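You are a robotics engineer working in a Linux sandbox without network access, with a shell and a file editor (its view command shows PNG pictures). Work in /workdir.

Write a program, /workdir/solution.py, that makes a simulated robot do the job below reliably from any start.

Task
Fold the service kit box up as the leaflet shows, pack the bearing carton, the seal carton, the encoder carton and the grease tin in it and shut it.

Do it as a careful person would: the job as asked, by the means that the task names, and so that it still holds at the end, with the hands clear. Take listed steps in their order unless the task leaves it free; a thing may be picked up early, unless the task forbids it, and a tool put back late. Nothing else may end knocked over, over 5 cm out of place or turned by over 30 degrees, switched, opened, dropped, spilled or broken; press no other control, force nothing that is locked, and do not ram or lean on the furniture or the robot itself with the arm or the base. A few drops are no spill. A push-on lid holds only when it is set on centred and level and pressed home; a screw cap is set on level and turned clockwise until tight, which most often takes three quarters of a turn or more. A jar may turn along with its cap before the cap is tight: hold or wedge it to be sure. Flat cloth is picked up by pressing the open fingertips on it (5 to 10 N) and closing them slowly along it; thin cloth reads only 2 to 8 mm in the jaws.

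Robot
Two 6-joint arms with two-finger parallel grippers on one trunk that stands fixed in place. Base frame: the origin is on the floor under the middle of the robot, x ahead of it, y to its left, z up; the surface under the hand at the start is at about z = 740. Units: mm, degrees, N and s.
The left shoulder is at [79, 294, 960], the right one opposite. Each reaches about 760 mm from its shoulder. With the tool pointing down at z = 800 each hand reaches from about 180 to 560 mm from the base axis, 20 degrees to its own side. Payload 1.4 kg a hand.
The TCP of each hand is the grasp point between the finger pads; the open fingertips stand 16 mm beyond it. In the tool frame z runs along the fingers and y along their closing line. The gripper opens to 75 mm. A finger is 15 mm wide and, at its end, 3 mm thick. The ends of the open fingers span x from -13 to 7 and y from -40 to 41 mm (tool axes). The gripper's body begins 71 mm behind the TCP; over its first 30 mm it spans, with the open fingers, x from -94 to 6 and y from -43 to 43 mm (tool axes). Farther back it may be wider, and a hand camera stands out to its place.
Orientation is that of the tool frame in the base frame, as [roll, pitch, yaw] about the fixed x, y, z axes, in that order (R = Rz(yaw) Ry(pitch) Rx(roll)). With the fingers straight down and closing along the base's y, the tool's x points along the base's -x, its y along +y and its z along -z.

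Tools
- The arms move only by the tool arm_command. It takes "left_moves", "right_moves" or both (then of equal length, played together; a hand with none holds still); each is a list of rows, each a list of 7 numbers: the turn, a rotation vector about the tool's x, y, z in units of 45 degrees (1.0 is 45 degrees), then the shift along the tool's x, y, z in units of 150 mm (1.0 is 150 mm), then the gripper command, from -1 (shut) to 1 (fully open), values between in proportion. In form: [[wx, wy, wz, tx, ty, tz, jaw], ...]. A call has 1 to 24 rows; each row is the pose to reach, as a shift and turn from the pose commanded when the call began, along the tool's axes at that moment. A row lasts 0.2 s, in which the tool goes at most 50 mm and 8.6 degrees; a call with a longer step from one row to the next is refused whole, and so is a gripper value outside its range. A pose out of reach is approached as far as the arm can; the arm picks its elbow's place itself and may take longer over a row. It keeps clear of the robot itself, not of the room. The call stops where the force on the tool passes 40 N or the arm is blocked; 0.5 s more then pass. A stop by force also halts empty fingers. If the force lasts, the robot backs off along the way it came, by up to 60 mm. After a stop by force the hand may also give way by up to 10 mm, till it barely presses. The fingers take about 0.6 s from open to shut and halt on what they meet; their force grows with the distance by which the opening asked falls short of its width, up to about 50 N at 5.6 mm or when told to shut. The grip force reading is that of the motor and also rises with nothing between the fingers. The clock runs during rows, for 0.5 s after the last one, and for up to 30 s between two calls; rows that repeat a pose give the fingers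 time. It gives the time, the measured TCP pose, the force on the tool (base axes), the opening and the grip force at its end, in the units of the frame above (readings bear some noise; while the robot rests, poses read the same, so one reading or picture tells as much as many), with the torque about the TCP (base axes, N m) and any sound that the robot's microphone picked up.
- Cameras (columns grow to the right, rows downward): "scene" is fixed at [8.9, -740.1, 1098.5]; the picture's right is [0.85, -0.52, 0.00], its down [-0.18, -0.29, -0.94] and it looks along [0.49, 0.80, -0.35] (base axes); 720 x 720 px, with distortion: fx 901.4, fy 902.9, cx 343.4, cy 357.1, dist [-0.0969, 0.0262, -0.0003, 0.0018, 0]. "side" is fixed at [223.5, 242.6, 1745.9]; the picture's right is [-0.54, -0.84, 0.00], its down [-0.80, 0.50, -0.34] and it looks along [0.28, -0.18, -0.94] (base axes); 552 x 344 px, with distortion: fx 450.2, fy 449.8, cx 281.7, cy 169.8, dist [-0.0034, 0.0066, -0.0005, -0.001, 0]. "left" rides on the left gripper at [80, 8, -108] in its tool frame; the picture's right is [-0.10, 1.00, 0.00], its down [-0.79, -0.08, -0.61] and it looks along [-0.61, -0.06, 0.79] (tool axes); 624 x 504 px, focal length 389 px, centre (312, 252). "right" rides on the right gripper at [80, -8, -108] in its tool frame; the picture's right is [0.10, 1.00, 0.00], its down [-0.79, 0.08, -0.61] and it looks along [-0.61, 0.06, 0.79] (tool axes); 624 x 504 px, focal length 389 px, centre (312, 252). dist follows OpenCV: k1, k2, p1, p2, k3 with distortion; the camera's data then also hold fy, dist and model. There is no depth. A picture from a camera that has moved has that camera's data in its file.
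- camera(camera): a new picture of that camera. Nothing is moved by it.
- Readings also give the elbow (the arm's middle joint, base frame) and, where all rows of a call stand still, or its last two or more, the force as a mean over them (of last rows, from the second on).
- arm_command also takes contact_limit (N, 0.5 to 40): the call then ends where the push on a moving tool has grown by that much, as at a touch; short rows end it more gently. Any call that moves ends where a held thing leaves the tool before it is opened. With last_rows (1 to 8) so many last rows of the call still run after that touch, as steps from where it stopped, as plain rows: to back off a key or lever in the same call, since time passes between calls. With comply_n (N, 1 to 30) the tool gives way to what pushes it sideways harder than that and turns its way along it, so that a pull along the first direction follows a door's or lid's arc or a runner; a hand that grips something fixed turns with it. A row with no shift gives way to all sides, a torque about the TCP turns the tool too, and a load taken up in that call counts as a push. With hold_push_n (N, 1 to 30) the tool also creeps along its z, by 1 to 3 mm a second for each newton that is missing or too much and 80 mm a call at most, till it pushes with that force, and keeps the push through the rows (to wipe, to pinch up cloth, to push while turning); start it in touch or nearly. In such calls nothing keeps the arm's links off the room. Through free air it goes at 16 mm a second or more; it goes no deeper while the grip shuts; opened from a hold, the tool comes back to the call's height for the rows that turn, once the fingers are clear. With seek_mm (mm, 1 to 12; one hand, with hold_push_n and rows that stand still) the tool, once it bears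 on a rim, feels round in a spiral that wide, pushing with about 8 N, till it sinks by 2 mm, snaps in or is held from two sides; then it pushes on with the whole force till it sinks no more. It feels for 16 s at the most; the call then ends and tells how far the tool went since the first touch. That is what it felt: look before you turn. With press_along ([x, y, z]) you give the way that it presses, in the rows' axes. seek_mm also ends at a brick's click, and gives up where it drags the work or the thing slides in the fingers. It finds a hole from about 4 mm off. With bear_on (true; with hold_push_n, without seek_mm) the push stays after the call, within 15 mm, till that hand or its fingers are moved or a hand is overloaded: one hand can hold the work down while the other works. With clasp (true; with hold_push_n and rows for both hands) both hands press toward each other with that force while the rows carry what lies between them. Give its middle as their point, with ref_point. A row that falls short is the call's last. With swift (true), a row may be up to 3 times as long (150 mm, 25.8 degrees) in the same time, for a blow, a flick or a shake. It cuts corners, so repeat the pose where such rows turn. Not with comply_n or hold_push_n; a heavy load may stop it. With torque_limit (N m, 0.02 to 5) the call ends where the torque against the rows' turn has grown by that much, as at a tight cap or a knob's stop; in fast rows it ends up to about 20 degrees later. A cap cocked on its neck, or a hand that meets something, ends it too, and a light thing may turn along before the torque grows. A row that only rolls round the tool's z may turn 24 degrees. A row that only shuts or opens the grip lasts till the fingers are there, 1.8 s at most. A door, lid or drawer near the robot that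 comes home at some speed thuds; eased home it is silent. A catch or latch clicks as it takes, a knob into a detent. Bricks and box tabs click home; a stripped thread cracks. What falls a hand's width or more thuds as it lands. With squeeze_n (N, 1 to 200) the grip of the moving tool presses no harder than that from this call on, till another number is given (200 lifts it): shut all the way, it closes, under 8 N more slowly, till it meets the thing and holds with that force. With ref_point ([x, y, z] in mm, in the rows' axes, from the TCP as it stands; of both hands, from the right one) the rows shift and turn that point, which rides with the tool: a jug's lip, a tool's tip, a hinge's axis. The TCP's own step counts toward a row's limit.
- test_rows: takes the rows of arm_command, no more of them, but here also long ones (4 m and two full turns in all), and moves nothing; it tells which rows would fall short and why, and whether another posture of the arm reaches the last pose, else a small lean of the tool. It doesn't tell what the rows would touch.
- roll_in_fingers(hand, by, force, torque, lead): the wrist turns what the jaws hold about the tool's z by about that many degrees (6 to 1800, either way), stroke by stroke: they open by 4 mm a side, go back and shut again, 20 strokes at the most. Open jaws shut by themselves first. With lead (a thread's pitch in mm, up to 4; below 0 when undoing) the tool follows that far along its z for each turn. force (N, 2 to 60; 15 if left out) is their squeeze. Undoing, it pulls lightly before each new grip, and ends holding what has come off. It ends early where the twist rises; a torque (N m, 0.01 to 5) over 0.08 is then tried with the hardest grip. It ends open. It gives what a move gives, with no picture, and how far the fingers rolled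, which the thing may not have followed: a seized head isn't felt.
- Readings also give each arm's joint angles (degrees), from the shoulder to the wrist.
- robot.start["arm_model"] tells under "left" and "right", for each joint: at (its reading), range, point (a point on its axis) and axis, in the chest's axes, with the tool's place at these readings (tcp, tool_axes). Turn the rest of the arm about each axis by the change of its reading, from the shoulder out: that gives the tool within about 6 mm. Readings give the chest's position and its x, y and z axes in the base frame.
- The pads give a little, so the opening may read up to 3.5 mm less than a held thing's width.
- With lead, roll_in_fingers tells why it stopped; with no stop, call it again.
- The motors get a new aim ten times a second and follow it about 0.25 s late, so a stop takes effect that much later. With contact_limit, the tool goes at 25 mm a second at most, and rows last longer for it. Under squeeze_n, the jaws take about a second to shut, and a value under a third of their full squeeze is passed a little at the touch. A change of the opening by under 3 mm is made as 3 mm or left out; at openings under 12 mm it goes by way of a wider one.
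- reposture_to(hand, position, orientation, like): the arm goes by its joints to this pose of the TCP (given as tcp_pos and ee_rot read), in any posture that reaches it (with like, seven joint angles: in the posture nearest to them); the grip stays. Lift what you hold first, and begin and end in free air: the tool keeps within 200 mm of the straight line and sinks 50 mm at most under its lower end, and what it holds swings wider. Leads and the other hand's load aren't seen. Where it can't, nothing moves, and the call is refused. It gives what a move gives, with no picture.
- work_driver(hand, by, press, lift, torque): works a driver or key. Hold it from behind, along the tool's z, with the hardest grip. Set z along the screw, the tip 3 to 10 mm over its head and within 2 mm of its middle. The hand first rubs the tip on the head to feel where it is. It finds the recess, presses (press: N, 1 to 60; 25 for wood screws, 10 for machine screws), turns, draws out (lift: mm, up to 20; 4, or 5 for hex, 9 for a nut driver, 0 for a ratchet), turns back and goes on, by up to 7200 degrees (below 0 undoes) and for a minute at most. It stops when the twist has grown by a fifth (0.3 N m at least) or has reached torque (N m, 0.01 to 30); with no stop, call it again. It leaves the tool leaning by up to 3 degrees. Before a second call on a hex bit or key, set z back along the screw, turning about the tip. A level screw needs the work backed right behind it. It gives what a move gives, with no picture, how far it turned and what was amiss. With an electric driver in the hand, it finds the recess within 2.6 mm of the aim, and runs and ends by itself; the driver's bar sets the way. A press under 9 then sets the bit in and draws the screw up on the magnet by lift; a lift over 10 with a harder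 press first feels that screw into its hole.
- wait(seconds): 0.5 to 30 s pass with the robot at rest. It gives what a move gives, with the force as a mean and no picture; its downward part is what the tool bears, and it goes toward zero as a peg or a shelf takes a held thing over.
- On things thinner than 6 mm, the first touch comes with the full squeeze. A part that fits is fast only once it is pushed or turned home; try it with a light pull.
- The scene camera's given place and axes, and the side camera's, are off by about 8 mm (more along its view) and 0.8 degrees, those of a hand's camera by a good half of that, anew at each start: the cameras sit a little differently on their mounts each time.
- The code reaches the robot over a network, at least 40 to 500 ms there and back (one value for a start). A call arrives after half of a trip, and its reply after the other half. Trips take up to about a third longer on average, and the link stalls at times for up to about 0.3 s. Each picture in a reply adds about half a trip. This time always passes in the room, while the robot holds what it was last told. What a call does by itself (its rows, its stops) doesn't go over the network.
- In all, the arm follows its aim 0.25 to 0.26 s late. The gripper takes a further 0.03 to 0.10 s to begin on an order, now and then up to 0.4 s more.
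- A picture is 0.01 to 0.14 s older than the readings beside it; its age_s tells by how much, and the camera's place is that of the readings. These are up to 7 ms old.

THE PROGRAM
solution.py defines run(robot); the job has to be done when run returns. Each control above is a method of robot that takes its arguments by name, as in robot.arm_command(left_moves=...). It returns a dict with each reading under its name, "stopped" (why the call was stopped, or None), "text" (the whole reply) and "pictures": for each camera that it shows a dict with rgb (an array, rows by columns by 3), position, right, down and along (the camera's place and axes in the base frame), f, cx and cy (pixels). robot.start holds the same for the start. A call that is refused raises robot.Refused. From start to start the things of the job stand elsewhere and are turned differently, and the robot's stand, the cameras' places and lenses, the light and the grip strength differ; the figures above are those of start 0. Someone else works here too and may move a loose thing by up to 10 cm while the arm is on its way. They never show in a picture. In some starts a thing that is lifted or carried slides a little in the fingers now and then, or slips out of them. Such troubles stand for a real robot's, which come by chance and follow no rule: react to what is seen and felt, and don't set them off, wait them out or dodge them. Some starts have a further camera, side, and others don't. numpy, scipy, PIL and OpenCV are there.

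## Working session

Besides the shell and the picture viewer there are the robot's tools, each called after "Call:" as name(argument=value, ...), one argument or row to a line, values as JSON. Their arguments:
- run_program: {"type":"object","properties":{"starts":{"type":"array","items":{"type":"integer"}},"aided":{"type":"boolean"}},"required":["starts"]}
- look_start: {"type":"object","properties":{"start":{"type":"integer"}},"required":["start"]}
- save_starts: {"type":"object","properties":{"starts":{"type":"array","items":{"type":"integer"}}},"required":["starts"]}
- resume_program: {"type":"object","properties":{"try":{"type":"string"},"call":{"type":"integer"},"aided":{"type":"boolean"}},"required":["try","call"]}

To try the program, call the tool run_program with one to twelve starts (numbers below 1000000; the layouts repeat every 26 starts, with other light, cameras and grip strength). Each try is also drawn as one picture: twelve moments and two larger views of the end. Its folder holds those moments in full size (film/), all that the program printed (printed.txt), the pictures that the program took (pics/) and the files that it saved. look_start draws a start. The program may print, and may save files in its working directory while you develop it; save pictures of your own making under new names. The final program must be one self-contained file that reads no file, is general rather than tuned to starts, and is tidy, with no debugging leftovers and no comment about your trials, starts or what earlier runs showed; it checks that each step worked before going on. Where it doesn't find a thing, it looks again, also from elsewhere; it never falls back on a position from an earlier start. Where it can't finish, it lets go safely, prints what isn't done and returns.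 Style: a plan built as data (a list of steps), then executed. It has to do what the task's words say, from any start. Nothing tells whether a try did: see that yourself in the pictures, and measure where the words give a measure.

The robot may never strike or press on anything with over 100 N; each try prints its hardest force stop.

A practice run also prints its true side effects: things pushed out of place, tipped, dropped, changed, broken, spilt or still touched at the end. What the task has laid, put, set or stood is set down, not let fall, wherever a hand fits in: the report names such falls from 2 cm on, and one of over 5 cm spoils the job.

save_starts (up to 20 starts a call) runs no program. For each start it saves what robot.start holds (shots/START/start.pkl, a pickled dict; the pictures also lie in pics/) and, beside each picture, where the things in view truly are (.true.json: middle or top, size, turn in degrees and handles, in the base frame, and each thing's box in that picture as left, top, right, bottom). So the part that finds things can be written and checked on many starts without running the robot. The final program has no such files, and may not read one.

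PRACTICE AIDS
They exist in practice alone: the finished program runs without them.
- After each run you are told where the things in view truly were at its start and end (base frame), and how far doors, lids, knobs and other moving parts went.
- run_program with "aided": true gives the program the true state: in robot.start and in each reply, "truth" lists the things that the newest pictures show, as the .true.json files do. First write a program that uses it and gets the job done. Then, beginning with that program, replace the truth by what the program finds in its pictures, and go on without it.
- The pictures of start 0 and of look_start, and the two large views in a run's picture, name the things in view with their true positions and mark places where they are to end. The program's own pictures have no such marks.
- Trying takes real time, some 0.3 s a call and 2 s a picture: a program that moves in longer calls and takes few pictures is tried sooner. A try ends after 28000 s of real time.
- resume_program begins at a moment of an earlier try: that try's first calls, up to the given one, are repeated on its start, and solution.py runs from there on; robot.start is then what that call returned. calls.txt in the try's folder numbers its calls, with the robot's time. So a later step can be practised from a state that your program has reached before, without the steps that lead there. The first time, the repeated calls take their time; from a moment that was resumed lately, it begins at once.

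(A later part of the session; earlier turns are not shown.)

Call:
run_program(
  starts=[17,1,6,16,3,22],
  aided=true,
)

```text
start 17: the program ran to its end; ended at 885 s after 625 calls; force stops 1, the hardest at 40 N; side effects: none; picture: runs/094_start17/film.png
truly, at the start (base frame, mm): service kit box middle [391.0, -77.0, 741.0], turned 0.0 degrees; bearing carton middle [302.0, -438.0, 748.0], turned 109.0 degrees; service kit box inside top [391.0, -75.0, 743.0], turned 0.0 degrees; seal carton middle [438.0, -441.0, 748.0], turned -105.0 degrees; encoder carton middle [551.0, 367.0, 749.0], turned 67.0 degrees; grease tin middle [265.0, 311.0, 749.0], turned 45.0 degrees; service kit box left back ear middle [273.0, 31.0, 741.0], turned to 0.0 degrees (shut 90.0, open 0.0); service kit box left lid wing middle [284.0, 138.0, 741.0], turned to 0.0 degrees (shut 90.0, open 0.0); service kit box back wall middle [391.0, 31.0, 741.0], turned to -0.0 degrees (shut 90.0, open 0.0); service kit box left side middle [272.0, -76.0, 741.0], turned to 0.0 degrees (shut 90.0, open 0.0); service kit box lid middle [391.0, 134.0, 741.0], turned to 0.0 degrees (shut 90.0, open 0.0); service kit box left front ear middle [272.0, -184.0, 741.0], turned to -0.0 degrees (shut 90.0, open 0.0); service kit box front wall middle [390.0, -185.0, 741.0], turned to -0.0 degrees (shut 90.0, open 0.0); service kit box wall top middle [390.0, -215.0, 741.0], turned to -0.0 degrees (shut 90.0, open 0.0); service kit box inner wall middle [390.0, -244.0, 741.0], turned to -0.0 degrees (shut 90.0, open 0.0); service kit box lid flap middle [391.0, 233.0, 741.0], turned to 0.0 degrees (shut 90.0, open 0.0)
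truly, at the end (base frame, mm): service kit box middle [353.0, -156.0, 742.0], turned -7.0 degrees; bearing carton middle [302.0, -438.0, 748.0], turned 109.0 degrees; service kit box inside top [353.0, -154.0, 743.0], turned -7.0 degrees; seal carton middle [438.0, -441.0, 748.0], turned -105.0 degrees; encoder carton middle [551.0, 367.0, 749.0], turned 67.0 degrees; grease tin middle [265.0, 311.0, 749.0], turned 45.0 degrees; service kit box inner wall middle [334.0, -300.0, 769.0], turned to 69.3 degrees (shut 90.0, open 0.0); service kit box wall top middle [335.0, -292.0, 742.0], turned to 12.2 degrees (shut 90.0, open 0.0); service kit box front wall middle [339.0, -263.0, 742.0], turned to -0.2 degrees (shut 90.0, open 0.0); service kit box left front ear middle [241.0, -249.0, 767.0], turned to -0.5 degrees (shut 90.0, open 0.0); service kit box right front ear middle [439.0, -275.0, 767.0], turned to -1.0 degrees (shut 90.0, open 0.0); service kit box left side middle [256.0, -143.0, 767.0], turned to 75.7 degrees (shut 90.0, open 0.0); service kit box right side middle [452.0, -169.0, 767.0], turned to 70.9 degrees (shut 90.0, open 0.0); service kit box back wall middle [367.0, -48.0, 741.0], turned to 0.1 degrees (shut 90.0, open 0.0); service kit box left back ear middle [269.0, -36.0, 767.0], turned to -0.5 degrees (shut 90.0, open 0.0); service kit box right back ear middle [467.0, -62.0, 766.0], turned to -0.9 degrees (shut 90.0, open 0.0)
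truly, parts that move: service kit box left back ear turns from 90 (shut) to 0 (open) degrees: 0 at the start, -5.3 to 0 on the way, -0.5 at the end; service kit box left lid wing turns from 90 (shut) to 0 (open) degrees: 0 at the start, 0 to 0.1 on the way, 0.1 at the end; service kit box back wall turns from 90 (shut) to 0 (open) degrees: -0 at the start, -0.6 to 0.1 on the way, 0.1 at the end; service kit box left side turns from 90 (shut) to 0 (open) degrees: 0 at the start, 0 to 139.1 on the way, 75.7 at the end; service kit box lid turns from 90 (shut) to 0 (open) degrees: 0 at the start, -0.1 to 0 on the way, -0 at the end; service kit box left front ear turns from 90 (shut) to 0 (open) degrees: -0 at the start, -5.3 to -0 on the way, -0.5 at the end; service kit box front wall turns from 90 (shut) to 0 (open) degrees: -0 at the start, -0.4 to 0.6 on the way, -0.2 at the end; service kit box wall top turns from 90 (shut) to 0 (open) degrees: -0 at the start, -0.7 to 35.8 on the way, 12.2 at the end

start 1: the program ran to its end; ended at 660 s after 492 calls; force stops 0; side effects: none; picture: runs/094_start1/film.png
truly, at the start (base frame, mm): service kit box middle [367.0, -51.0, 741.0], turned 17.0 degrees; bearing carton middle [413.0, -451.0, 748.0], turned -45.0 degrees; service kit box inside top [367.0, -49.0, 743.0], turned 17.0 degrees; seal carton middle [423.0, -371.0, 748.0], turned 164.0 degrees; encoder carton middle [377.0, 376.0, 749.0], turned -57.0 degrees; grease tin middle [490.0, 183.0, 749.0], turned 72.0 degrees; service kit box left front ear middle [286.0, -188.0, 741.0], turned to -0.0 degrees (shut 90.0, open 0.0); service kit box left side middle [254.0, -85.0, 741.0], turned to 0.0 degrees (shut 90.0, open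 0.0); service kit box front wall middle [399.0, -154.0, 741.0], turned to -0.0 degrees (shut 90.0, open 0.0); service kit box wall top middle [408.0, -183.0, 741.0], turned to -0.0 degrees (shut 90.0, open 0.0); service kit box inner wall middle [416.0, -211.0, 741.0], turned to -0.0 degrees (shut 90.0, open 0.0); service kit box lid flap middle [277.0, 245.0, 741.0], turned to 0.0 degrees (shut 90.0, open 0.0); service kit box left back ear middle [223.0, 18.0, 741.0], turned to 0.0 degrees (shut 90.0, open 0.0); service kit box back wall middle [336.0, 53.0, 741.0], turned to -0.0 degrees (shut 90.0, open 0.0); service kit box right front ear middle [512.0, -119.0, 741.0], turned to -0.0 degrees (shut 90.0, open 0.0); service kit box right side middle [480.0, -16.0, 741.0], turned to 0.0 degrees (shut 90.0, open 0.0)
truly, at the end (base frame, mm): service kit box middle [326.0, -124.0, 742.0], turned -1.0 degrees; bearing carton middle [413.0, -451.0, 748.0], turned -45.0 degrees; service kit box inside top [326.0, -122.0, 743.0], turned -1.0 degrees; seal carton middle [423.0, -371.0, 748.0], turned 164.0 degrees; encoder carton middle [377.0, 376.0, 749.0], turned -57.0 degrees; grease tin middle [490.0, 183.0, 749.0], turned 72.0 degrees; service kit box inner wall middle [322.0, -287.0, 757.0], turned to 34.9 degrees (shut 90.0, open 0.0); service kit box wall top middle [322.0, -262.0, 742.0], turned to 1.0 degrees (shut 90.0, open 0.0); service kit box front wall middle [323.0, -232.0, 742.0], turned to -0.0 degrees (shut 90.0, open 0.0); service kit box left front ear middle [225.0, -229.0, 767.0], turned to -0.1 degrees (shut 90.0, open 0.0); service kit box right front ear middle [421.0, -234.0, 767.0], turned to -0.4 degrees (shut 90.0, open 0.0); service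 kit box left side middle [228.0, -122.0, 767.0], turned to 76.1 degrees (shut 90.0, open 0.0); service kit box right side middle [424.0, -126.0, 767.0], turned to 75.7 degrees (shut 90.0, open 0.0); service kit box back wall middle [328.0, -16.0, 741.0], turned to 0.0 degrees (shut 90.0, open 0.0); service kit box left back ear middle [230.0, -14.0, 767.0], turned to -0.1 degrees (shut 90.0, open 0.0); service kit box right back ear middle [426.0, -19.0, 767.0], turned to -0.4 degrees (shut 90.0, open 0.0)
truly, parts that move: service kit box left front ear turns from 90 (shut) to 0 (open) degrees: -0 at the start, -6.5 to -0 on the way, -0.1 at the end; service kit box left side turns from 90 (shut) to 0 (open) degrees: 0 at the start, 0 to 139.9 on the way, 76.1 at the end; service kit box front wall turns from 90 (shut) to 0 (open) degrees: -0 at the start, -0.3 to 0.3 on the way, -0 at the end; service kit box wall top turns from 90 (shut) to 0 (open) degrees: -0 at the start, -0.3 to 11.5 on the way, 1 at the end; service kit box inner wall turns from 90 (shut) to 0 (open) degrees: -0 at the start, -0.4 to 73.4 on the way, 34.9 at the end; service kit box lid flap turns from 90 (shut) to 0 (open) degrees: 0 at the start, 0 to 0 on the way, 0 at the end; service kit box left back ear turns from 90 (shut) to 0 (open) degrees: 0 at the start, -6.5 to 0 on the way, -0.1 at the end; service kit box back wall turns from 90 (shut) to 0 (open) degrees: -0 at the start, -0.5 to 0.2 on the way, 0 at the end

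start 6: the program ran to its end; ended at 669 s after 462 calls; force stops 0; side effects: none; picture: runs/094_start6/film.png
truly, at the start (base frame, mm): service kit box middle [410.0, -35.0, 741.0], turned -154.0 degrees; bearing carton middle [491.0, -432.0, 748.0], turned -66.0 degrees; service kit box inside top [411.0, -36.0, 743.0], turned -154.0 degrees; seal carton middle [299.0, -423.0, 748.0], turned 83.0 degrees; encoder carton middle [438.0, 250.0, 749.0], turned -35.0 degrees; grease tin middle [317.0, 313.0, 749.0], turned -168.0 degrees; service kit box inner wall middle [338.0, 117.0, 741.0], turned to -0.0 degrees (shut 90.0, open 0.0); service kit box wall top middle [351.0, 90.0, 741.0], turned to -0.0 degrees (shut 90.0, open 0.0); service kit box front wall middle [364.0, 63.0, 741.0], turned to -0.0 degrees (shut 90.0, open 0.0); service kit box right front ear middle [258.0, 11.0, 741.0], turned to -0.0 degrees (shut 90.0, open 0.0); service kit box left front ear middle [470.0, 113.0, 741.0], turned to -0.0 degrees (shut 90.0, open 0.0); service kit box right back ear middle [351.0, -183.0, 741.0], turned to 0.0 degrees (shut 90.0, open 0.0); service kit box right side middle [304.0, -86.0, 741.0], turned to 0.0 degrees (shut 90.0, open 0.0); service kit box right lid wing middle [406.0, -275.0, 741.0], turned to 0.0 degrees (shut 90.0, open 0.0); service kit box left side middle [517.0, 17.0, 741.0], turned to 0.0 degrees (shut 90.0, open 0.0); service kit box back wall middle [457.0, -132.0, 741.0], turned to -0.0 degrees (shut 90.0, open 0.0)
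truly, at the end (base frame, mm): service kit box middle [366.0, 20.0, 742.0], turned -180.0 degrees; bearing carton middle [491.0, -432.0, 748.0], turned -66.0 degrees; service kit box inside top [366.0, 18.0, 743.0], turned -180.0 degrees; seal carton middle [299.0, -423.0, 748.0], turned 83.0 degrees; encoder carton middle [438.0, 250.0, 749.0], turned -35.0 degrees; grease tin middle [317.0, 313.0, 749.0], turned -168.0 degrees; service kit box inner wall middle [366.0, 182.0, 757.0], turned to 35.8 degrees (shut 90.0, open 0.0); service kit box wall top middle [366.0, 158.0, 742.0], turned to 1.2 degrees (shut 90.0, open 0.0); service kit box front wall middle [366.0, 128.0, 742.0], turned to -0.0 degrees (shut 90.0, open 0.0); service kit box right front ear middle [267.0, 127.0, 767.0], turned to -0.5 degrees (shut 90.0, open 0.0); service kit box left front ear middle [464.0, 127.0, 767.0], turned to -0.3 degrees (shut 90.0, open 0.0); service kit box right side middle [268.0, 20.0, 767.0], turned to 75.3 degrees (shut 90.0, open 0.0); service kit box left side middle [464.0, 20.0, 767.0], turned to 76.4 degrees (shut 90.0, open 0.0); service kit box lid flap middle [366.0, -290.0, 741.0], turned to 0.0 degrees (shut 90.0, open 0.0); service kit box back wall middle [366.0, -89.0, 741.0], turned to 0.0 degrees (shut 90.0, open 0.0); service kit box right back ear middle [267.0, -88.0, 767.0], turned to -0.5 degrees (shut 90.0, open 0.0)
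truly, parts that move: service kit box inner wall turns from 90 (shut) to 0 (open) degrees: -0 at the start, -0.3 to 74.1 on the way, 35.8 at the end; service kit box wall top turns from 90 (shut) to 0 (open) degrees: -0 at the start, -1.2 to 9.3 on the way, 1.2 at the end; service kit box front wall turns from 90 (shut) to 0 (open) degrees: -0 at the start, -0.6 to 0.1 on the way, -0 at the end; service kit box right front ear turns from 90 (shut) to 0 (open) degrees: -0 at the start, -4.8 to 0.1 on the way, -0.5 at the end; service kit box left front ear turns from 90 (shut) to 0 (open) degrees: -0 at the start, -5.2 to -0 on the way, -0.3 at the end; service kit box right back ear turns from 90 (shut) to 0 (open) degrees: 0 at the start, -4.9 to 0 on the way, -0.5 at the end; service kit box right side turns from 90 (shut) to 0 (open) degrees: 0 at the start, 0 to 138.9 on the way, 75.3 at the end; service kit box right lid wing turns from 90 (shut) to 0 (open) degrees: 0 at the start, 0 to 0.1 on the way, 0.1 at the end

start 16: the program ran to its end; ended at 933 s after 570 calls; force stops 0; side effects: none; picture: runs/094_start16/film.png
truly, at the start (base frame, mm): service kit box middle [457.0, -97.0, 741.0], turned 16.0 degrees; bearing carton middle [314.0, -314.0, 748.0], turned -46.0 degrees; service kit box inside top [456.0, -96.0, 743.0], turned 16.0 degrees; seal carton middle [444.0, -500.0, 748.0], turned 89.0 degrees; encoder carton middle [329.0, 366.0, 749.0], turned -92.0 degrees; grease tin middle [468.0, 282.0, 749.0], turned -173.0 degrees; service kit box left side middle [343.0, -130.0, 741.0], turned to 0.0 degrees (shut 90.0, open 0.0); service kit box left front ear middle [373.0, -233.0, 741.0], turned to -0.0 degrees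 (shut 90.0, open 0.0); service kit box front wall middle [486.0, -201.0, 741.0], turned to -0.0 degrees (shut 90.0, open 0.0); service kit box wall top middle [494.0, -230.0, 741.0], turned to -0.0 degrees (shut 90.0, open 0.0); service kit box left back ear middle [314.0, -26.0, 741.0], turned to 0.0 degrees (shut 90.0, open 0.0); service kit box inner wall middle [502.0, -259.0, 741.0], turned to -0.0 degrees (shut 90.0, open 0.0); service kit box left lid wing middle [295.0, 80.0, 741.0], turned to 0.0 degrees (shut 90.0, open 0.0); service kit box back wall middle [427.0, 7.0, 741.0], turned to -0.0 degrees (shut 90.0, open 0.0); service kit box lid middle [399.0, 106.0, 741.0], turned to 0.0 degrees (shut 90.0, open 0.0); service kit box lid flap middle [372.0, 201.0, 741.0], turned to 0.0 degrees (shut 90.0, open 0.0)
truly, at the end (base frame, mm): service kit box middle [415.0, -164.0, 742.0], turned -19.0 degrees; bearing carton middle [313.0, -317.0, 748.0], turned -44.0 degrees; service kit box inside top [415.0, -163.0, 743.0], turned -19.0 degrees; seal carton middle [444.0, -500.0, 748.0], turned 89.0 degrees; encoder carton middle [329.0, 366.0, 749.0], turned -92.0 degrees; grease tin middle [468.0, 282.0, 749.0], turned -173.0 degrees; service kit box inner wall middle [366.0, -305.0, 768.0], turned to 58.2 degrees (shut 90.0, open 0.0); service kit box wall top middle [369.0, -295.0, 742.0], turned to 13.8 degrees (shut 90.0, open 0.0); service kit box front wall middle [379.0, -267.0, 742.0], turned to -0.0 degrees (shut 90.0, open 0.0); service kit box left front ear middle [287.0, -234.0, 767.0], turned to -0.2 degrees (shut 90.0, open 0.0); service kit box right front ear middle [472.0, -298.0, 767.0], turned to -0.2 degrees (shut 90.0, open 0.0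); service kit box left side middle [322.0, -132.0, 767.0], turned to 75.7 degrees (shut 90.0, open 0.0); service kit box right side middle [507.0, -197.0, 767.0], turned to 76.2 degrees (shut 90.0, open 0.0); service kit box back wall middle [450.0, -62.0, 742.0], turned to -0.0 degrees (shut 90.0, open 0.0); service kit box left back ear middle [357.0, -31.0, 767.0], turned to -0.2 degrees (shut 90.0, open 0.0); service kit box right back ear middle [543.0, -95.0, 767.0], turned to -0.2 degrees (shut 90.0, open 0.0)
truly, parts that move: service kit box left side turns from 90 (shut) to 0 (open) degrees: 0 at the start, 0 to 139.6 on the way, 75.7 at the end; service kit box left front ear turns from 90 (shut) to 0 (open) degrees: -0 at the start, -5.9 to -0 on the way, -0.2 at the end; service kit box front wall turns from 90 (shut) to 0 (open) degrees: -0 at the start, -0.4 to 0.8 on the way, -0 at the end; service kit box wall top turns from 90 (shut) to 0 (open) degrees: -0 at the start, -0.8 to 38.3 on the way, 13.8 at the end; service kit box left back ear turns from 90 (shut) to 0 (open) degrees: 0 at the start, -5.9 to 0.1 on the way, -0.2 at the end; service kit box inner wall turns from 90 (shut) to 0 (open) degrees: -0 at the start, -0.4 to 109.6 on the way, 58.2 at the end; service kit box left lid wing turns from 90 (shut) to 0 (open) degrees: 0 at the start, 0 to 0.1 on the way, 0.1 at the end; service kit box back wall turns from 90 (shut) to 0 (open) degrees: -0 at the start, -0.3 to 0.2 on the way, -0 at the end

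start 3: the program ran to its end; ended at 773 s after 565 calls; force stops 1, the hardest at 40 N; side effects: none; picture: runs/094_start3/film.png
truly, at the start (base frame, mm): service kit box middle [396.0, -126.0, 741.0], turned -21.0 degrees; bearing carton middle [249.0, -349.0, 748.0], turned 89.0 degrees; service kit box inside top [397.0, -125.0, 743.0], turned -21.0 degrees; seal carton middle [406.0, -490.0, 748.0], turned 38.0 degrees; encoder carton middle [607.0, 362.0, 749.0], turned 141.0 degrees; grease tin middle [323.0, 404.0, 749.0], turned -61.0 degrees; service kit box front wall middle [357.0, -227.0, 741.0], turned to -0.0 degrees (shut 90.0, open 0.0); service kit box wall top middle [346.0, -255.0, 741.0], turned to -0.0 degrees (shut 90.0, open 0.0); service kit box inner wall middle [335.0, -282.0, 741.0], turned to -0.0 degrees (shut 90.0, open 0.0); service kit box right front ear middle [467.0, -270.0, 741.0], turned to -0.0 degrees (shut 90.0, open 0.0); service kit box left front ear middle [247.0, -183.0, 741.0], turned to -0.0 degrees (shut 90.0, open 0.0); service kit box left back ear middle [325.0, 17.0, 741.0], turned to 0.0 degrees (shut 90.0, open 0.0); service kit box right side middle [506.0, -169.0, 741.0], turned to 0.0 degrees (shut 90.0, open 0.0); service kit box left side middle [286.0, -83.0, 741.0], turned to 0.0 degrees (shut 90.0, open 0.0); service kit box left lid wing middle [374.0, 113.0, 741.0], turned to 0.0 degrees (shut 90.0, open 0.0); service kit box back wall middle [436.0, -26.0, 741.0], turned to -0.0 degrees (shut 90.0, open 0.0)
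truly, at the end (base frame, mm): service kit box middle [363.0, -186.0, 742.0], turned -21.0 degrees; bearing carton middle [249.0, -349.0, 748.0], turned 89.0 degrees; service kit box inside top [364.0, -184.0, 743.0], turned -21.0 degrees; seal carton middle [406.0, -490.0, 748.0], turned 38.0 degrees; encoder carton middle [607.0, 362.0, 749.0], turned 141.0 degrees; grease tin middle [323.0, 404.0, 749.0], turned -61.0 degrees; service kit box inner wall middle [310.0, -323.0, 768.0], turned to 69.7 degrees (shut 90.0, open 0.0); service kit box wall top middle [313.0, -315.0, 742.0], turned to 7.2 degrees (shut 90.0, open 0.0); service kit box front wall middle [324.0, -287.0, 742.0], turned to -0.0 degrees (shut 90.0, open 0.0); service kit box left front ear middle [232.0, -250.0, 767.0], turned to -0.7 degrees (shut 90.0, open 0.0); service kit box right front ear middle [416.0, -321.0, 767.0], turned to -0.2 degrees (shut 90.0, open 0.0); service kit box left side middle [271.0, -150.0, 767.0], turned to 74.3 degrees (shut 90.0, open 0.0); service kit box right side middle [454.0, -221.0, 767.0], turned to 76.8 degrees (shut 90.0, open 0.0); service kit box lid flap middle [475.0, 103.0, 742.0], turned to 0.0 degrees (shut 90.0, open 0.0); service kit box left lid wing middle [341.0, 53.0, 742.0], turned to 0.1 degrees (shut 90.0, open 0.0); service kit box back wall middle [402.0, -85.0, 741.0], turned to 0.0 degrees (shut 90.0, open 0.0)
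truly, parts that move: service kit box front wall turns from 90 (shut) to 0 (open) degrees: -0 at the start, -0.2 to 0.5 on the way, -0 at the end; service kit box wall top turns from 90 (shut) to 0 (open) degrees: -0 at the start, -0.2 to 24.3 on the way, 7.2 at the end; service kit box inner wall turns from 90 (shut) to 0 (open) degrees: -0 at the start, -0.2 to 131.1 on the way, 69.7 at the end; service kit box right front ear turns from 90 (shut) to 0 (open) degrees: -0 at the start, -5.8 to 0.3 on the way, -0.2 at the end; service kit box left front ear turns from 90 (shut) to 0 (open) degrees: -0 at the start, -3.6 to -0 on the way, -0.7 at the end; service kit box left back ear turns from 90 (shut) to 0 (open) degrees: 0 at the start, -3.6 to 0.7 on the way, -0.8 at the end; service kit box right side turns from 90 (shut) to 0 (open) degrees: 0 at the start, 0 to 138 on the way, 76.8 at the end; service kit box left side turns from 90 (shut) to 0 (open) degrees: 0 at the start, 0 to 137.7 on the way, 74.3 at the end
pinch top: stopped in row 1 (right hand): the force on the tool passed its limit at 40 N (the readings are from after the stop); the commanded pose is now the measured one

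start 22: the program ran to its end; ended at 646 s after 482 calls; force stops 0; side effects: none; picture: runs/094_start22/film.png
truly, at the start (base frame, mm): service kit box middle [358.0, -40.0, 741.0], turned 14.0 degrees; bearing carton middle [476.0, -356.0, 748.0], turned -117.0 degrees; service kit box inside top [358.0, -38.0, 743.0], turned 14.0 degrees; seal carton middle [366.0, -389.0, 748.0], turned -89.0 degrees; encoder carton middle [249.0, 346.0, 749.0], turned 137.0 degrees; grease tin middle [395.0, 337.0, 749.0], turned 50.0 degrees; service kit box back wall middle [333.0, 65.0, 741.0], turned to -0.0 degrees (shut 90.0, open 0.0); service kit box wall top middle [390.0, -174.0, 741.0], turned to -0.0 degrees (shut 90.0, open 0.0); service kit box inner wall middle [397.0, -203.0, 741.0], turned to -0.0 degrees (shut 90.0, open 0.0); service kit box front wall middle [383.0, -145.0, 741.0], turned to -0.0 degrees (shut 90.0, open 0.0); service kit box lid middle [309.0, 166.0, 741.0], turned to 0.0 degrees (shut 90.0, open 0.0); service kit box left front ear middle [269.0, -172.0, 741.0], turned to -0.0 degrees (shut 90.0, open 0.0); service kit box right back ear middle [448.0, 92.0, 741.0], turned to 0.0 degrees (shut 90.0, open 0.0); service kit box left back ear middle [218.0, 37.0, 741.0], turned to 0.0 degrees (shut 90.0, open 0.0); service kit box right lid wing middle [412.0, 194.0, 741.0], turned to 0.0 degrees (shut 90.0, open 0.0); service kit box left lid wing middle [204.0, 144.0, 741.0], turned to 0.0 degrees (shut 90.0, open 0.0)
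truly, at the end (base frame, mm): service kit box middle [366.0, -119.0, 742.0], turned -17.0 degrees; bearing carton middle [476.0, -356.0, 748.0], turned -117.0 degrees; service kit box inside top [367.0, -117.0, 743.0], turned -17.0 degrees; seal carton middle [366.0, -389.0, 748.0], turned -89.0 degrees; encoder carton middle [249.0, 346.0, 749.0], turned 137.0 degrees; grease tin middle [395.0, 337.0, 749.0], turned 50.0 degrees; service kit box inner wall middle [322.0, -266.0, 766.0], turned to 55.7 degrees (shut 90.0, open 0.0); service kit box wall top middle [327.0, -251.0, 742.0], turned to 7.0 degrees (shut 90.0, open 0.0); service kit box front wall middle [335.0, -223.0, 742.0], turned to -0.0 degrees (shut 90.0, open 0.0); service kit box left front ear middle [241.0, -194.0, 767.0], turned to -0.6 degrees (shut 90.0, open 0.0); service kit box right front ear middle [430.0, -250.0, 767.0], turned to -0.1 degrees (shut 90.0, open 0.0); service kit box left side middle [272.0, -91.0, 767.0], turned to 74.3 degrees (shut 90.0, open 0.0); service kit box right side middle [461.0, -147.0, 767.0], turned to 75.1 degrees (shut 90.0, open 0.0); service kit box back wall middle [397.0, -15.0, 741.0], turned to 0.0 degrees (shut 90.0, open 0.0); service kit box left back ear middle [302.0, 12.0, 767.0], turned to -0.6 degrees (shut 90.0, open 0.0); service kit box right back ear middle [491.0, -44.0, 767.0], turned to -0.1 degrees (shut 90.0, open 0.0)
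truly, parts that move: service kit box back wall turns from 90 (shut) to 0 (open) degrees: -0 at the start, -0.1 to 0.2 on the way, 0 at the end; service kit box wall top turns from 90 (shut) to 0 (open) degrees: -0 at the start, -1.1 to 27.6 on the way, 7 at the end; service kit box inner wall turns from 90 (shut) to 0 (open) degrees: -0 at the start, -0.2 to 106.8 on the way, 55.7 at the end; service kit box front wall turns from 90 (shut) to 0 (open) degrees: -0 at the start, -0.5 to 0.6 on the way, -0 at the end; service kit box lid turns from 90 (shut) to 0 (open) degrees: 0 at the start, -0.3 to 0 on the way, -0.2 at the end; service kit box left front ear turns from 90 (shut) to 0 (open) degrees: -0 at the start, -4.7 to 0.3 on the way, -0.6 at the end; service kit box right back ear turns from 90 (shut) to 0 (open) degrees: 0 at the start, -6.6 to 0.1 on the way, -0.1 at the end; service kit box left back ear turns from 90 (shut) to 0 (open) degrees: 0 at the start, -4.7 to 0.1 on the way, -0.6 at the end
```

```bash
cd /workdir; grep -E "before|after |reposture" runs/094_start17/trace.txt | head -4 | cut -c1-300; for s in 17 1 6 16 3 22; do echo "== $s"; bash dev/br.sh 094_start$s | sed -E 's/\{[0-9]+ HELPED [a-z]+\} //g' | head -6 | cut -c1-200; done; grep -A22 "== pinch top" runs/094_start1/trace.txt | head -24 | sed -E 's/\| \[[^]]*\]//; s/ls=[0-9]+//; s/rs=[0-9]+//' | cut -c1-130
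```

```text
17 before [406.3 124.3 888.5] [406.1 122.9 889.2]
18 reposture_to time: 43.3 | left_tcp_pos: [406.4, 124.6, 888.5] | left_ee_rot: [-151.8, 10.4, -163.6] | left_ft_force: [0.5, -0.6, 0.6] | left_wrist_torque: [0.0, 0.04, 0.03] | left_grip_width: 74.9 | left_finger_force: 0.0 | lef
19 after [405.7 124.9 860.7] [406.1 124.5 858.2]
149    ! stopped in row 3 (right hand): the force on the tool passed its limit at 40 N (the readings are from after the stop); the commanded pose is now the me
== 17
19 pinch side-  (R,(0,-1,15),1.5) -> 15 27 39 @378,-73,-0  t=109
64 fold side-  (R,(0,-1,30),0.8) -> 61 69 {102 ! stopped in row 2 (right hand): the held thing left the tool; the commanded pose is now th} {103 ! stopped in row 1 (right hand): the held thing left th
136 pinch side+  (R,(-55,1,0),0.8) -> {149 ! stopped in row 3 (right hand): the force on the tool passed its limit at 40 N (the readin} 10 19 27 38(+7) {197 HELPED side+} @326,-68,-16 s+=38(+7) t=294
197 fold side+  (R,(-55,1,0),0.7) -> 65 72(+4) {226 awkward pinch top 20.0 to [355. -80.] 0.0} @353,-75,-0  t=355
240 pinch top  (R,(0,1,15),0.8) -> -1(+15) -0(+21) 5(+17) 5(+4) 5(+4) @352,-88,-0  t=463
317 pinch top  (R,(0,1,15),0.8) -> 7(+4) 7(+4) 7(+5) 7(+7) 7 @349,-110,-2  t=566
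== 1
19 pinch side-  (R,(-55,1,-10),1.6) -> 7 19 29 38 @357,-58,17  t=121
78 fold side-  (L,(0,1,15),1.2) -> 65 73 77 @357,-57,17  t=179
120 pinch side+  (L,(55,-1,15),2.0) -> 16 28 38 {166 awkward fold side+ 1.6 to [ 330. -120.] 0.0} @332,-120,1  t=268
179 fold side+  (R,(0,1,0),1.0) -> 62 72 76 @329,-116,0  t=331
223 pinch top  (R,(-14,1,0),0.9) -> 0 0 0 -0(+17) 0(+12) @328,-107,-1 to=0(+12) in=35(-15) t=427
299 pinch top  (R,(-14,1,0),1.0) -> 0 0 0 0 0 @327,-111,-1  t=482
== 6
19 pinch side+  (L,(-55,1,0),0.7) -> 8 18 28 64 @395,-36,206  t=134
81 fold side+  (L,(-55,1,15),0.5) -> 72 76 @397,-33,205  t=173
110 pinch side-  (L,(-55,-1,15),1.7) -> 15 27 51 @398,-31,205  t=238
155 fold side-  (L,(-55,-1,15),1.3) -> 64 74 77 {197 awkward pinch top 3.5 to [355. 0.] 180.0} @357,-1,180  t=325
210 pinch top  (L,(0,-1,15),0.9) -> -1(+15) 0(+15) 0 0 0 @353,3,181  t=411
269 pinch top  (L,(0,-1,15),1.0) -> 1 1 1 1 1 @352,6,181  t=474
== 16
19 pinch side-  (L,(55,1,15),1.4) -> 15 26 39 @444,-96,16  t=126
65 fold side-  (L,(55,1,30),1.2) -> 65 74 78 {108 awkward pinch side+ 20.0 to [355. -80.] -15.0} @358,-80,-15  t=224
120 pinch side+  (R,(-55,1,0),0.7) -> 0 1(+3) 1 2 8 @367,-83,-13  t=339
195 pinch side+  (R,(-55,1,0),0.8) -> 20 34(+3) @357,-76,-15  t=386
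226 fold side+  (R,(-55,1,0),0.7) -> 62 72 77 @346,-69,-17  t=450
269 pinch top  (R,(-14,1,0),2.1) -> 0 -0(+16) 0(+15) 0 0 {332 awkward pinch top 2.7 to [ 430. -120.] -15.0} @429,-117,-15  t=577
== 3
19 pinch side-  (R,(55,-1,15),0.5) -> 5 20 29 63 @387,-128,-21  t=127
79 fold side-  (R,(28,-1,15),0.3) -> 71 74 76 @397,-135,-20  t=181
121 pinch side+  (R,(-55,1,0),0.9) -> 6 6 7 18 29(+3) @387,-125,-21  t=280
195 fold side+  (R,(-55,1,0),0.7) -> 56(+7) {211 HELPED side+} 64 73 {248 ! stopped in row 2 (right hand): the held thing left the tool; the commanded pose is now th} 78(+7) {252 HELPED side+} {252 aw
266 pinch top  (R,(0,1,15),0.9) -> -0(+16) -0(+13) 1(+31) 0 {332 ! stopped in row 1 (right hand): the force on the tool passed its limit at 40 N (the readin} {332 TROUBLE pinch top stopped in row 1 (r
344 pinch top  (R,(-14,1,0),1.1) -> 0 0 0 0 0 @381,-138,-17  t=547
== 22
19 pinch side+  (L,(55,-1,0),1.4) -> 16 26 34 @342,-45,14  t=108
66 fold side+  (L,(55,-1,0),1.0) -> 57(+3) 63 72 76 {124 awkward pinch side- 20.0 to [380. -80.] -15.0} @375,-83,-14  t=210
137 pinch side-  (R,(55,-1,15),0.8) -> 15 25 35 @371,-83,-14  t=271
181 fold side-  (R,(0,-1,15),0.5) -> 62 71 75 @370,-83,-14  t=326
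224 pinch top  (R,(0,1,15),1.9) -> -1(+15) 1 1 1 1 @369,-86,-14  t=394
278 pinch top  (R,(14,1,15),2.0) -> 1 1 1 1 1 @367,-92,-15  t=453
223 == pinch top [('right', (-14, 1, 0), 0.9)]
225 look r  [[2, 3, 0]] [(93, 0)] box 327,-118,0 d(-3,-3,0.2) s-=76 s+=76  t=336/266/0.5
231    touch out (56,-4) in (-9,-1) ph-3 w65 S5 [0, -2, 5] 11mm 1°    @330,-116,0
233    roll out (58,-5) in (-7,-3) ph-2 w65 S15 [1, 0, 16] 25mm 5°    @330,-116,0
234    roll out (55,10) in (-8,-2) ph11 w64 S10 [0, -2, 14] 23mm 3°   wt=8 iw=8  @330,-116,0
235    roll out (44,18) in (-1,-2) ph24 w49 S0 [-1, -2, 14] 23mm 4°    @330,-113,0
236    roll out (11,11) in (0,-1) ph50 w16 S0 [0, -5, 12] 38mm 9°    @330,-115,0
239 look r to [[1, -1, 0]] [(91, 0), (176, 1)] box 327,-117,-0 d(-3,-2,-0.1) s-=76 s+=76  t=352/278/1.6
246    touch out (56,-4) in (-10,-1) ph-3 w66 S5 [-2, -3, 9] 11mm 1°    @330,-115,0
248    roll out (58,-5) in (-8,-3) ph-2 w66 S16 [3, -2, 17] 26mm 5°    @330,-115,0
249    roll out (55,10) in (-7,-2) ph11 w63 S7 [3, 0, 14] 23mm 3°   wt=8 iw=8  @330,-115,0
250    roll out (44,18) in (-1,-3) ph24 w49 S0 [-1, -2, 16] 22mm 3°    @330,-113,0
251    roll out (9,8) in (0,-1) ph48 w13 S0 [0, -4, 10] 36mm 8°    @330,-114,0
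254 look r to [[1, -1, 0]] [(90, 0), (172, 0)] box 327,-116,-0 d(-3,-2,-0.3) s-=76 s+=76  t=370/288/1.8
261    touch out (55,-4) in (-10,-1) ph-2 w65 S4 [1, -3, 6] 11mm 1°    @330,-114,0
263    roll out (58,-5) in (-7,-3) ph-2 w65 S14 [3, 0, 17] 25mm 4°    @330,-114,0
264    roll out (55,9) in (-8,-3) ph11 w64 S11 [-1, -1, 16] 22mm 3°   wt=8 iw=8  @330,-114,0
265    roll out (43,19) in (-4,-2) ph24 w52 S0 [1, -2, 18] 23mm 3°    @330,-112,-1
266    roll out (9,13) in (-3,-2) ph49 w19 S0 [0, -4, 12] 38mm 9°    @330,-113,-1
269 look r to [[1, -2, 0]] [(91, 0), (175, 0)] box 328,-115,-0 d(-2,-2,0.5) s-=76 s+=76  t=390/300/1.7
276    touch out (57,-5) in (-10,-2) ph-3 w67 S6 [0, -3, 8] 11mm 1°    @330,-114,-1
278    roll out (59,-5) in (-7,-3) ph-2 w66 S11 [2, 0, 15] 25mm 5°    @330,-114,-1
279    roll out (56,9) in (-4,-3) ph11 w61 S8 [-1, -2, 18] 22mm 3°   wt=8 iw=8  @330,-113,-1
--
```

```bash
cd /workdir; ls; ls dev; wc -l dev/*.py; cat tmp/body.txt; cat dev/mk.sh
```

```text
dev
old
old2
pics
runs
shots
solution.py
start0
tmp
br.sh
cal1.py
cal2.py
cal3.py
coll.py
core0.py
dbg.py
ed.py
exp0.py
fake.py
kin0.py
lg.py
mk.sh
mk0.sh
old_shape.py
p1_math.py
p1b_shape.py
p2_robot.py
p3_box.py
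p4_see.py
p5_belief.py
p5b_find.py
p6_plan.py
p7_job.py
p7a_slide.py
p7b_fold.py
p7c_hem.py
p7d_lid.py
p7e_pack.py
p7f_main.py
replay.py
sheet.py
snaps.py
tr.sh
util.py
vis.py
x1.py
x2.py
x3.py
    15 dev/cal1.py
    38 dev/cal2.py
    11 dev/cal3.py
    20 dev/coll.py
    66 dev/core0.py
    33 dev/dbg.py
     6 dev/ed.py
    55 dev/exp0.py
    45 dev/fake.py
    21 dev/kin0.py
     6 dev/lg.py
    36 dev/old_shape.py
   135 dev/p1_math.py
    43 dev/p1b_shape.py
   179 dev/p2_robot.py
   134 dev/p3_box.py
   205 dev/p4_see.py
   201 dev/p5_belief.py
    46 dev/p5b_find.py
   159 dev/p6_plan.py
   364 dev/p7_job.py
   121 dev/p7a_slide.py
   195 dev/p7b_fold.py
   173 dev/p7c_hem.py
   175 dev/p7d_lid.py
    95 dev/p7e_pack.py
    47 dev/p7f_main.py
    43 dev/replay.py
    16 dev/sheet.py
    11 dev/snaps.py
    26 dev/util.py
    20 dev/vis.py
    46 dev/x1.py
   124 dev/x2.py
    56 dev/x3.py
  2966 total
job.survey()
a=job.arms['left']; r=job.spy.wait(seconds=0.5); a.read(r); job.spy.say('before',a.read_tcp,a.commanded[0].round(1))
a.commanded=(a.read_tcp,a.read_axes); job.body.stay('left',r); a.settle(); job.spy.say(job.spy.log[-1][1],job.spy.log[-1][2]['text'][:200].replace('\n',' | '))
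job.move('left',a.goal.shifted(-30*EZ)); job.spy.say('after',a.read_tcp,a.commanded[0].round(1))
plan=make_plan(job)
job.spy.say('LEFT',[str(s) for s in carry_out(job,plan)])
cd /workdir; (cat dev/p1_math.py dev/p1b_shape.py dev/p2_robot.py dev/p3_box.py dev/p4_see.py dev/p5_belief.py dev/p5b_find.py dev/p6_plan.py dev/p7*.py dev/dbg.py dev/x3.py; echo; echo "def work(job):"; sed 's/^/    /'; cat <<G
def run(robot):
    spy=Spy(robot); job=Aided(spy)
    try: work(job)
    except Trouble as e: spy.say('TROUBLE',e)
    finally: spy.dump()
G
) > solution.py
```

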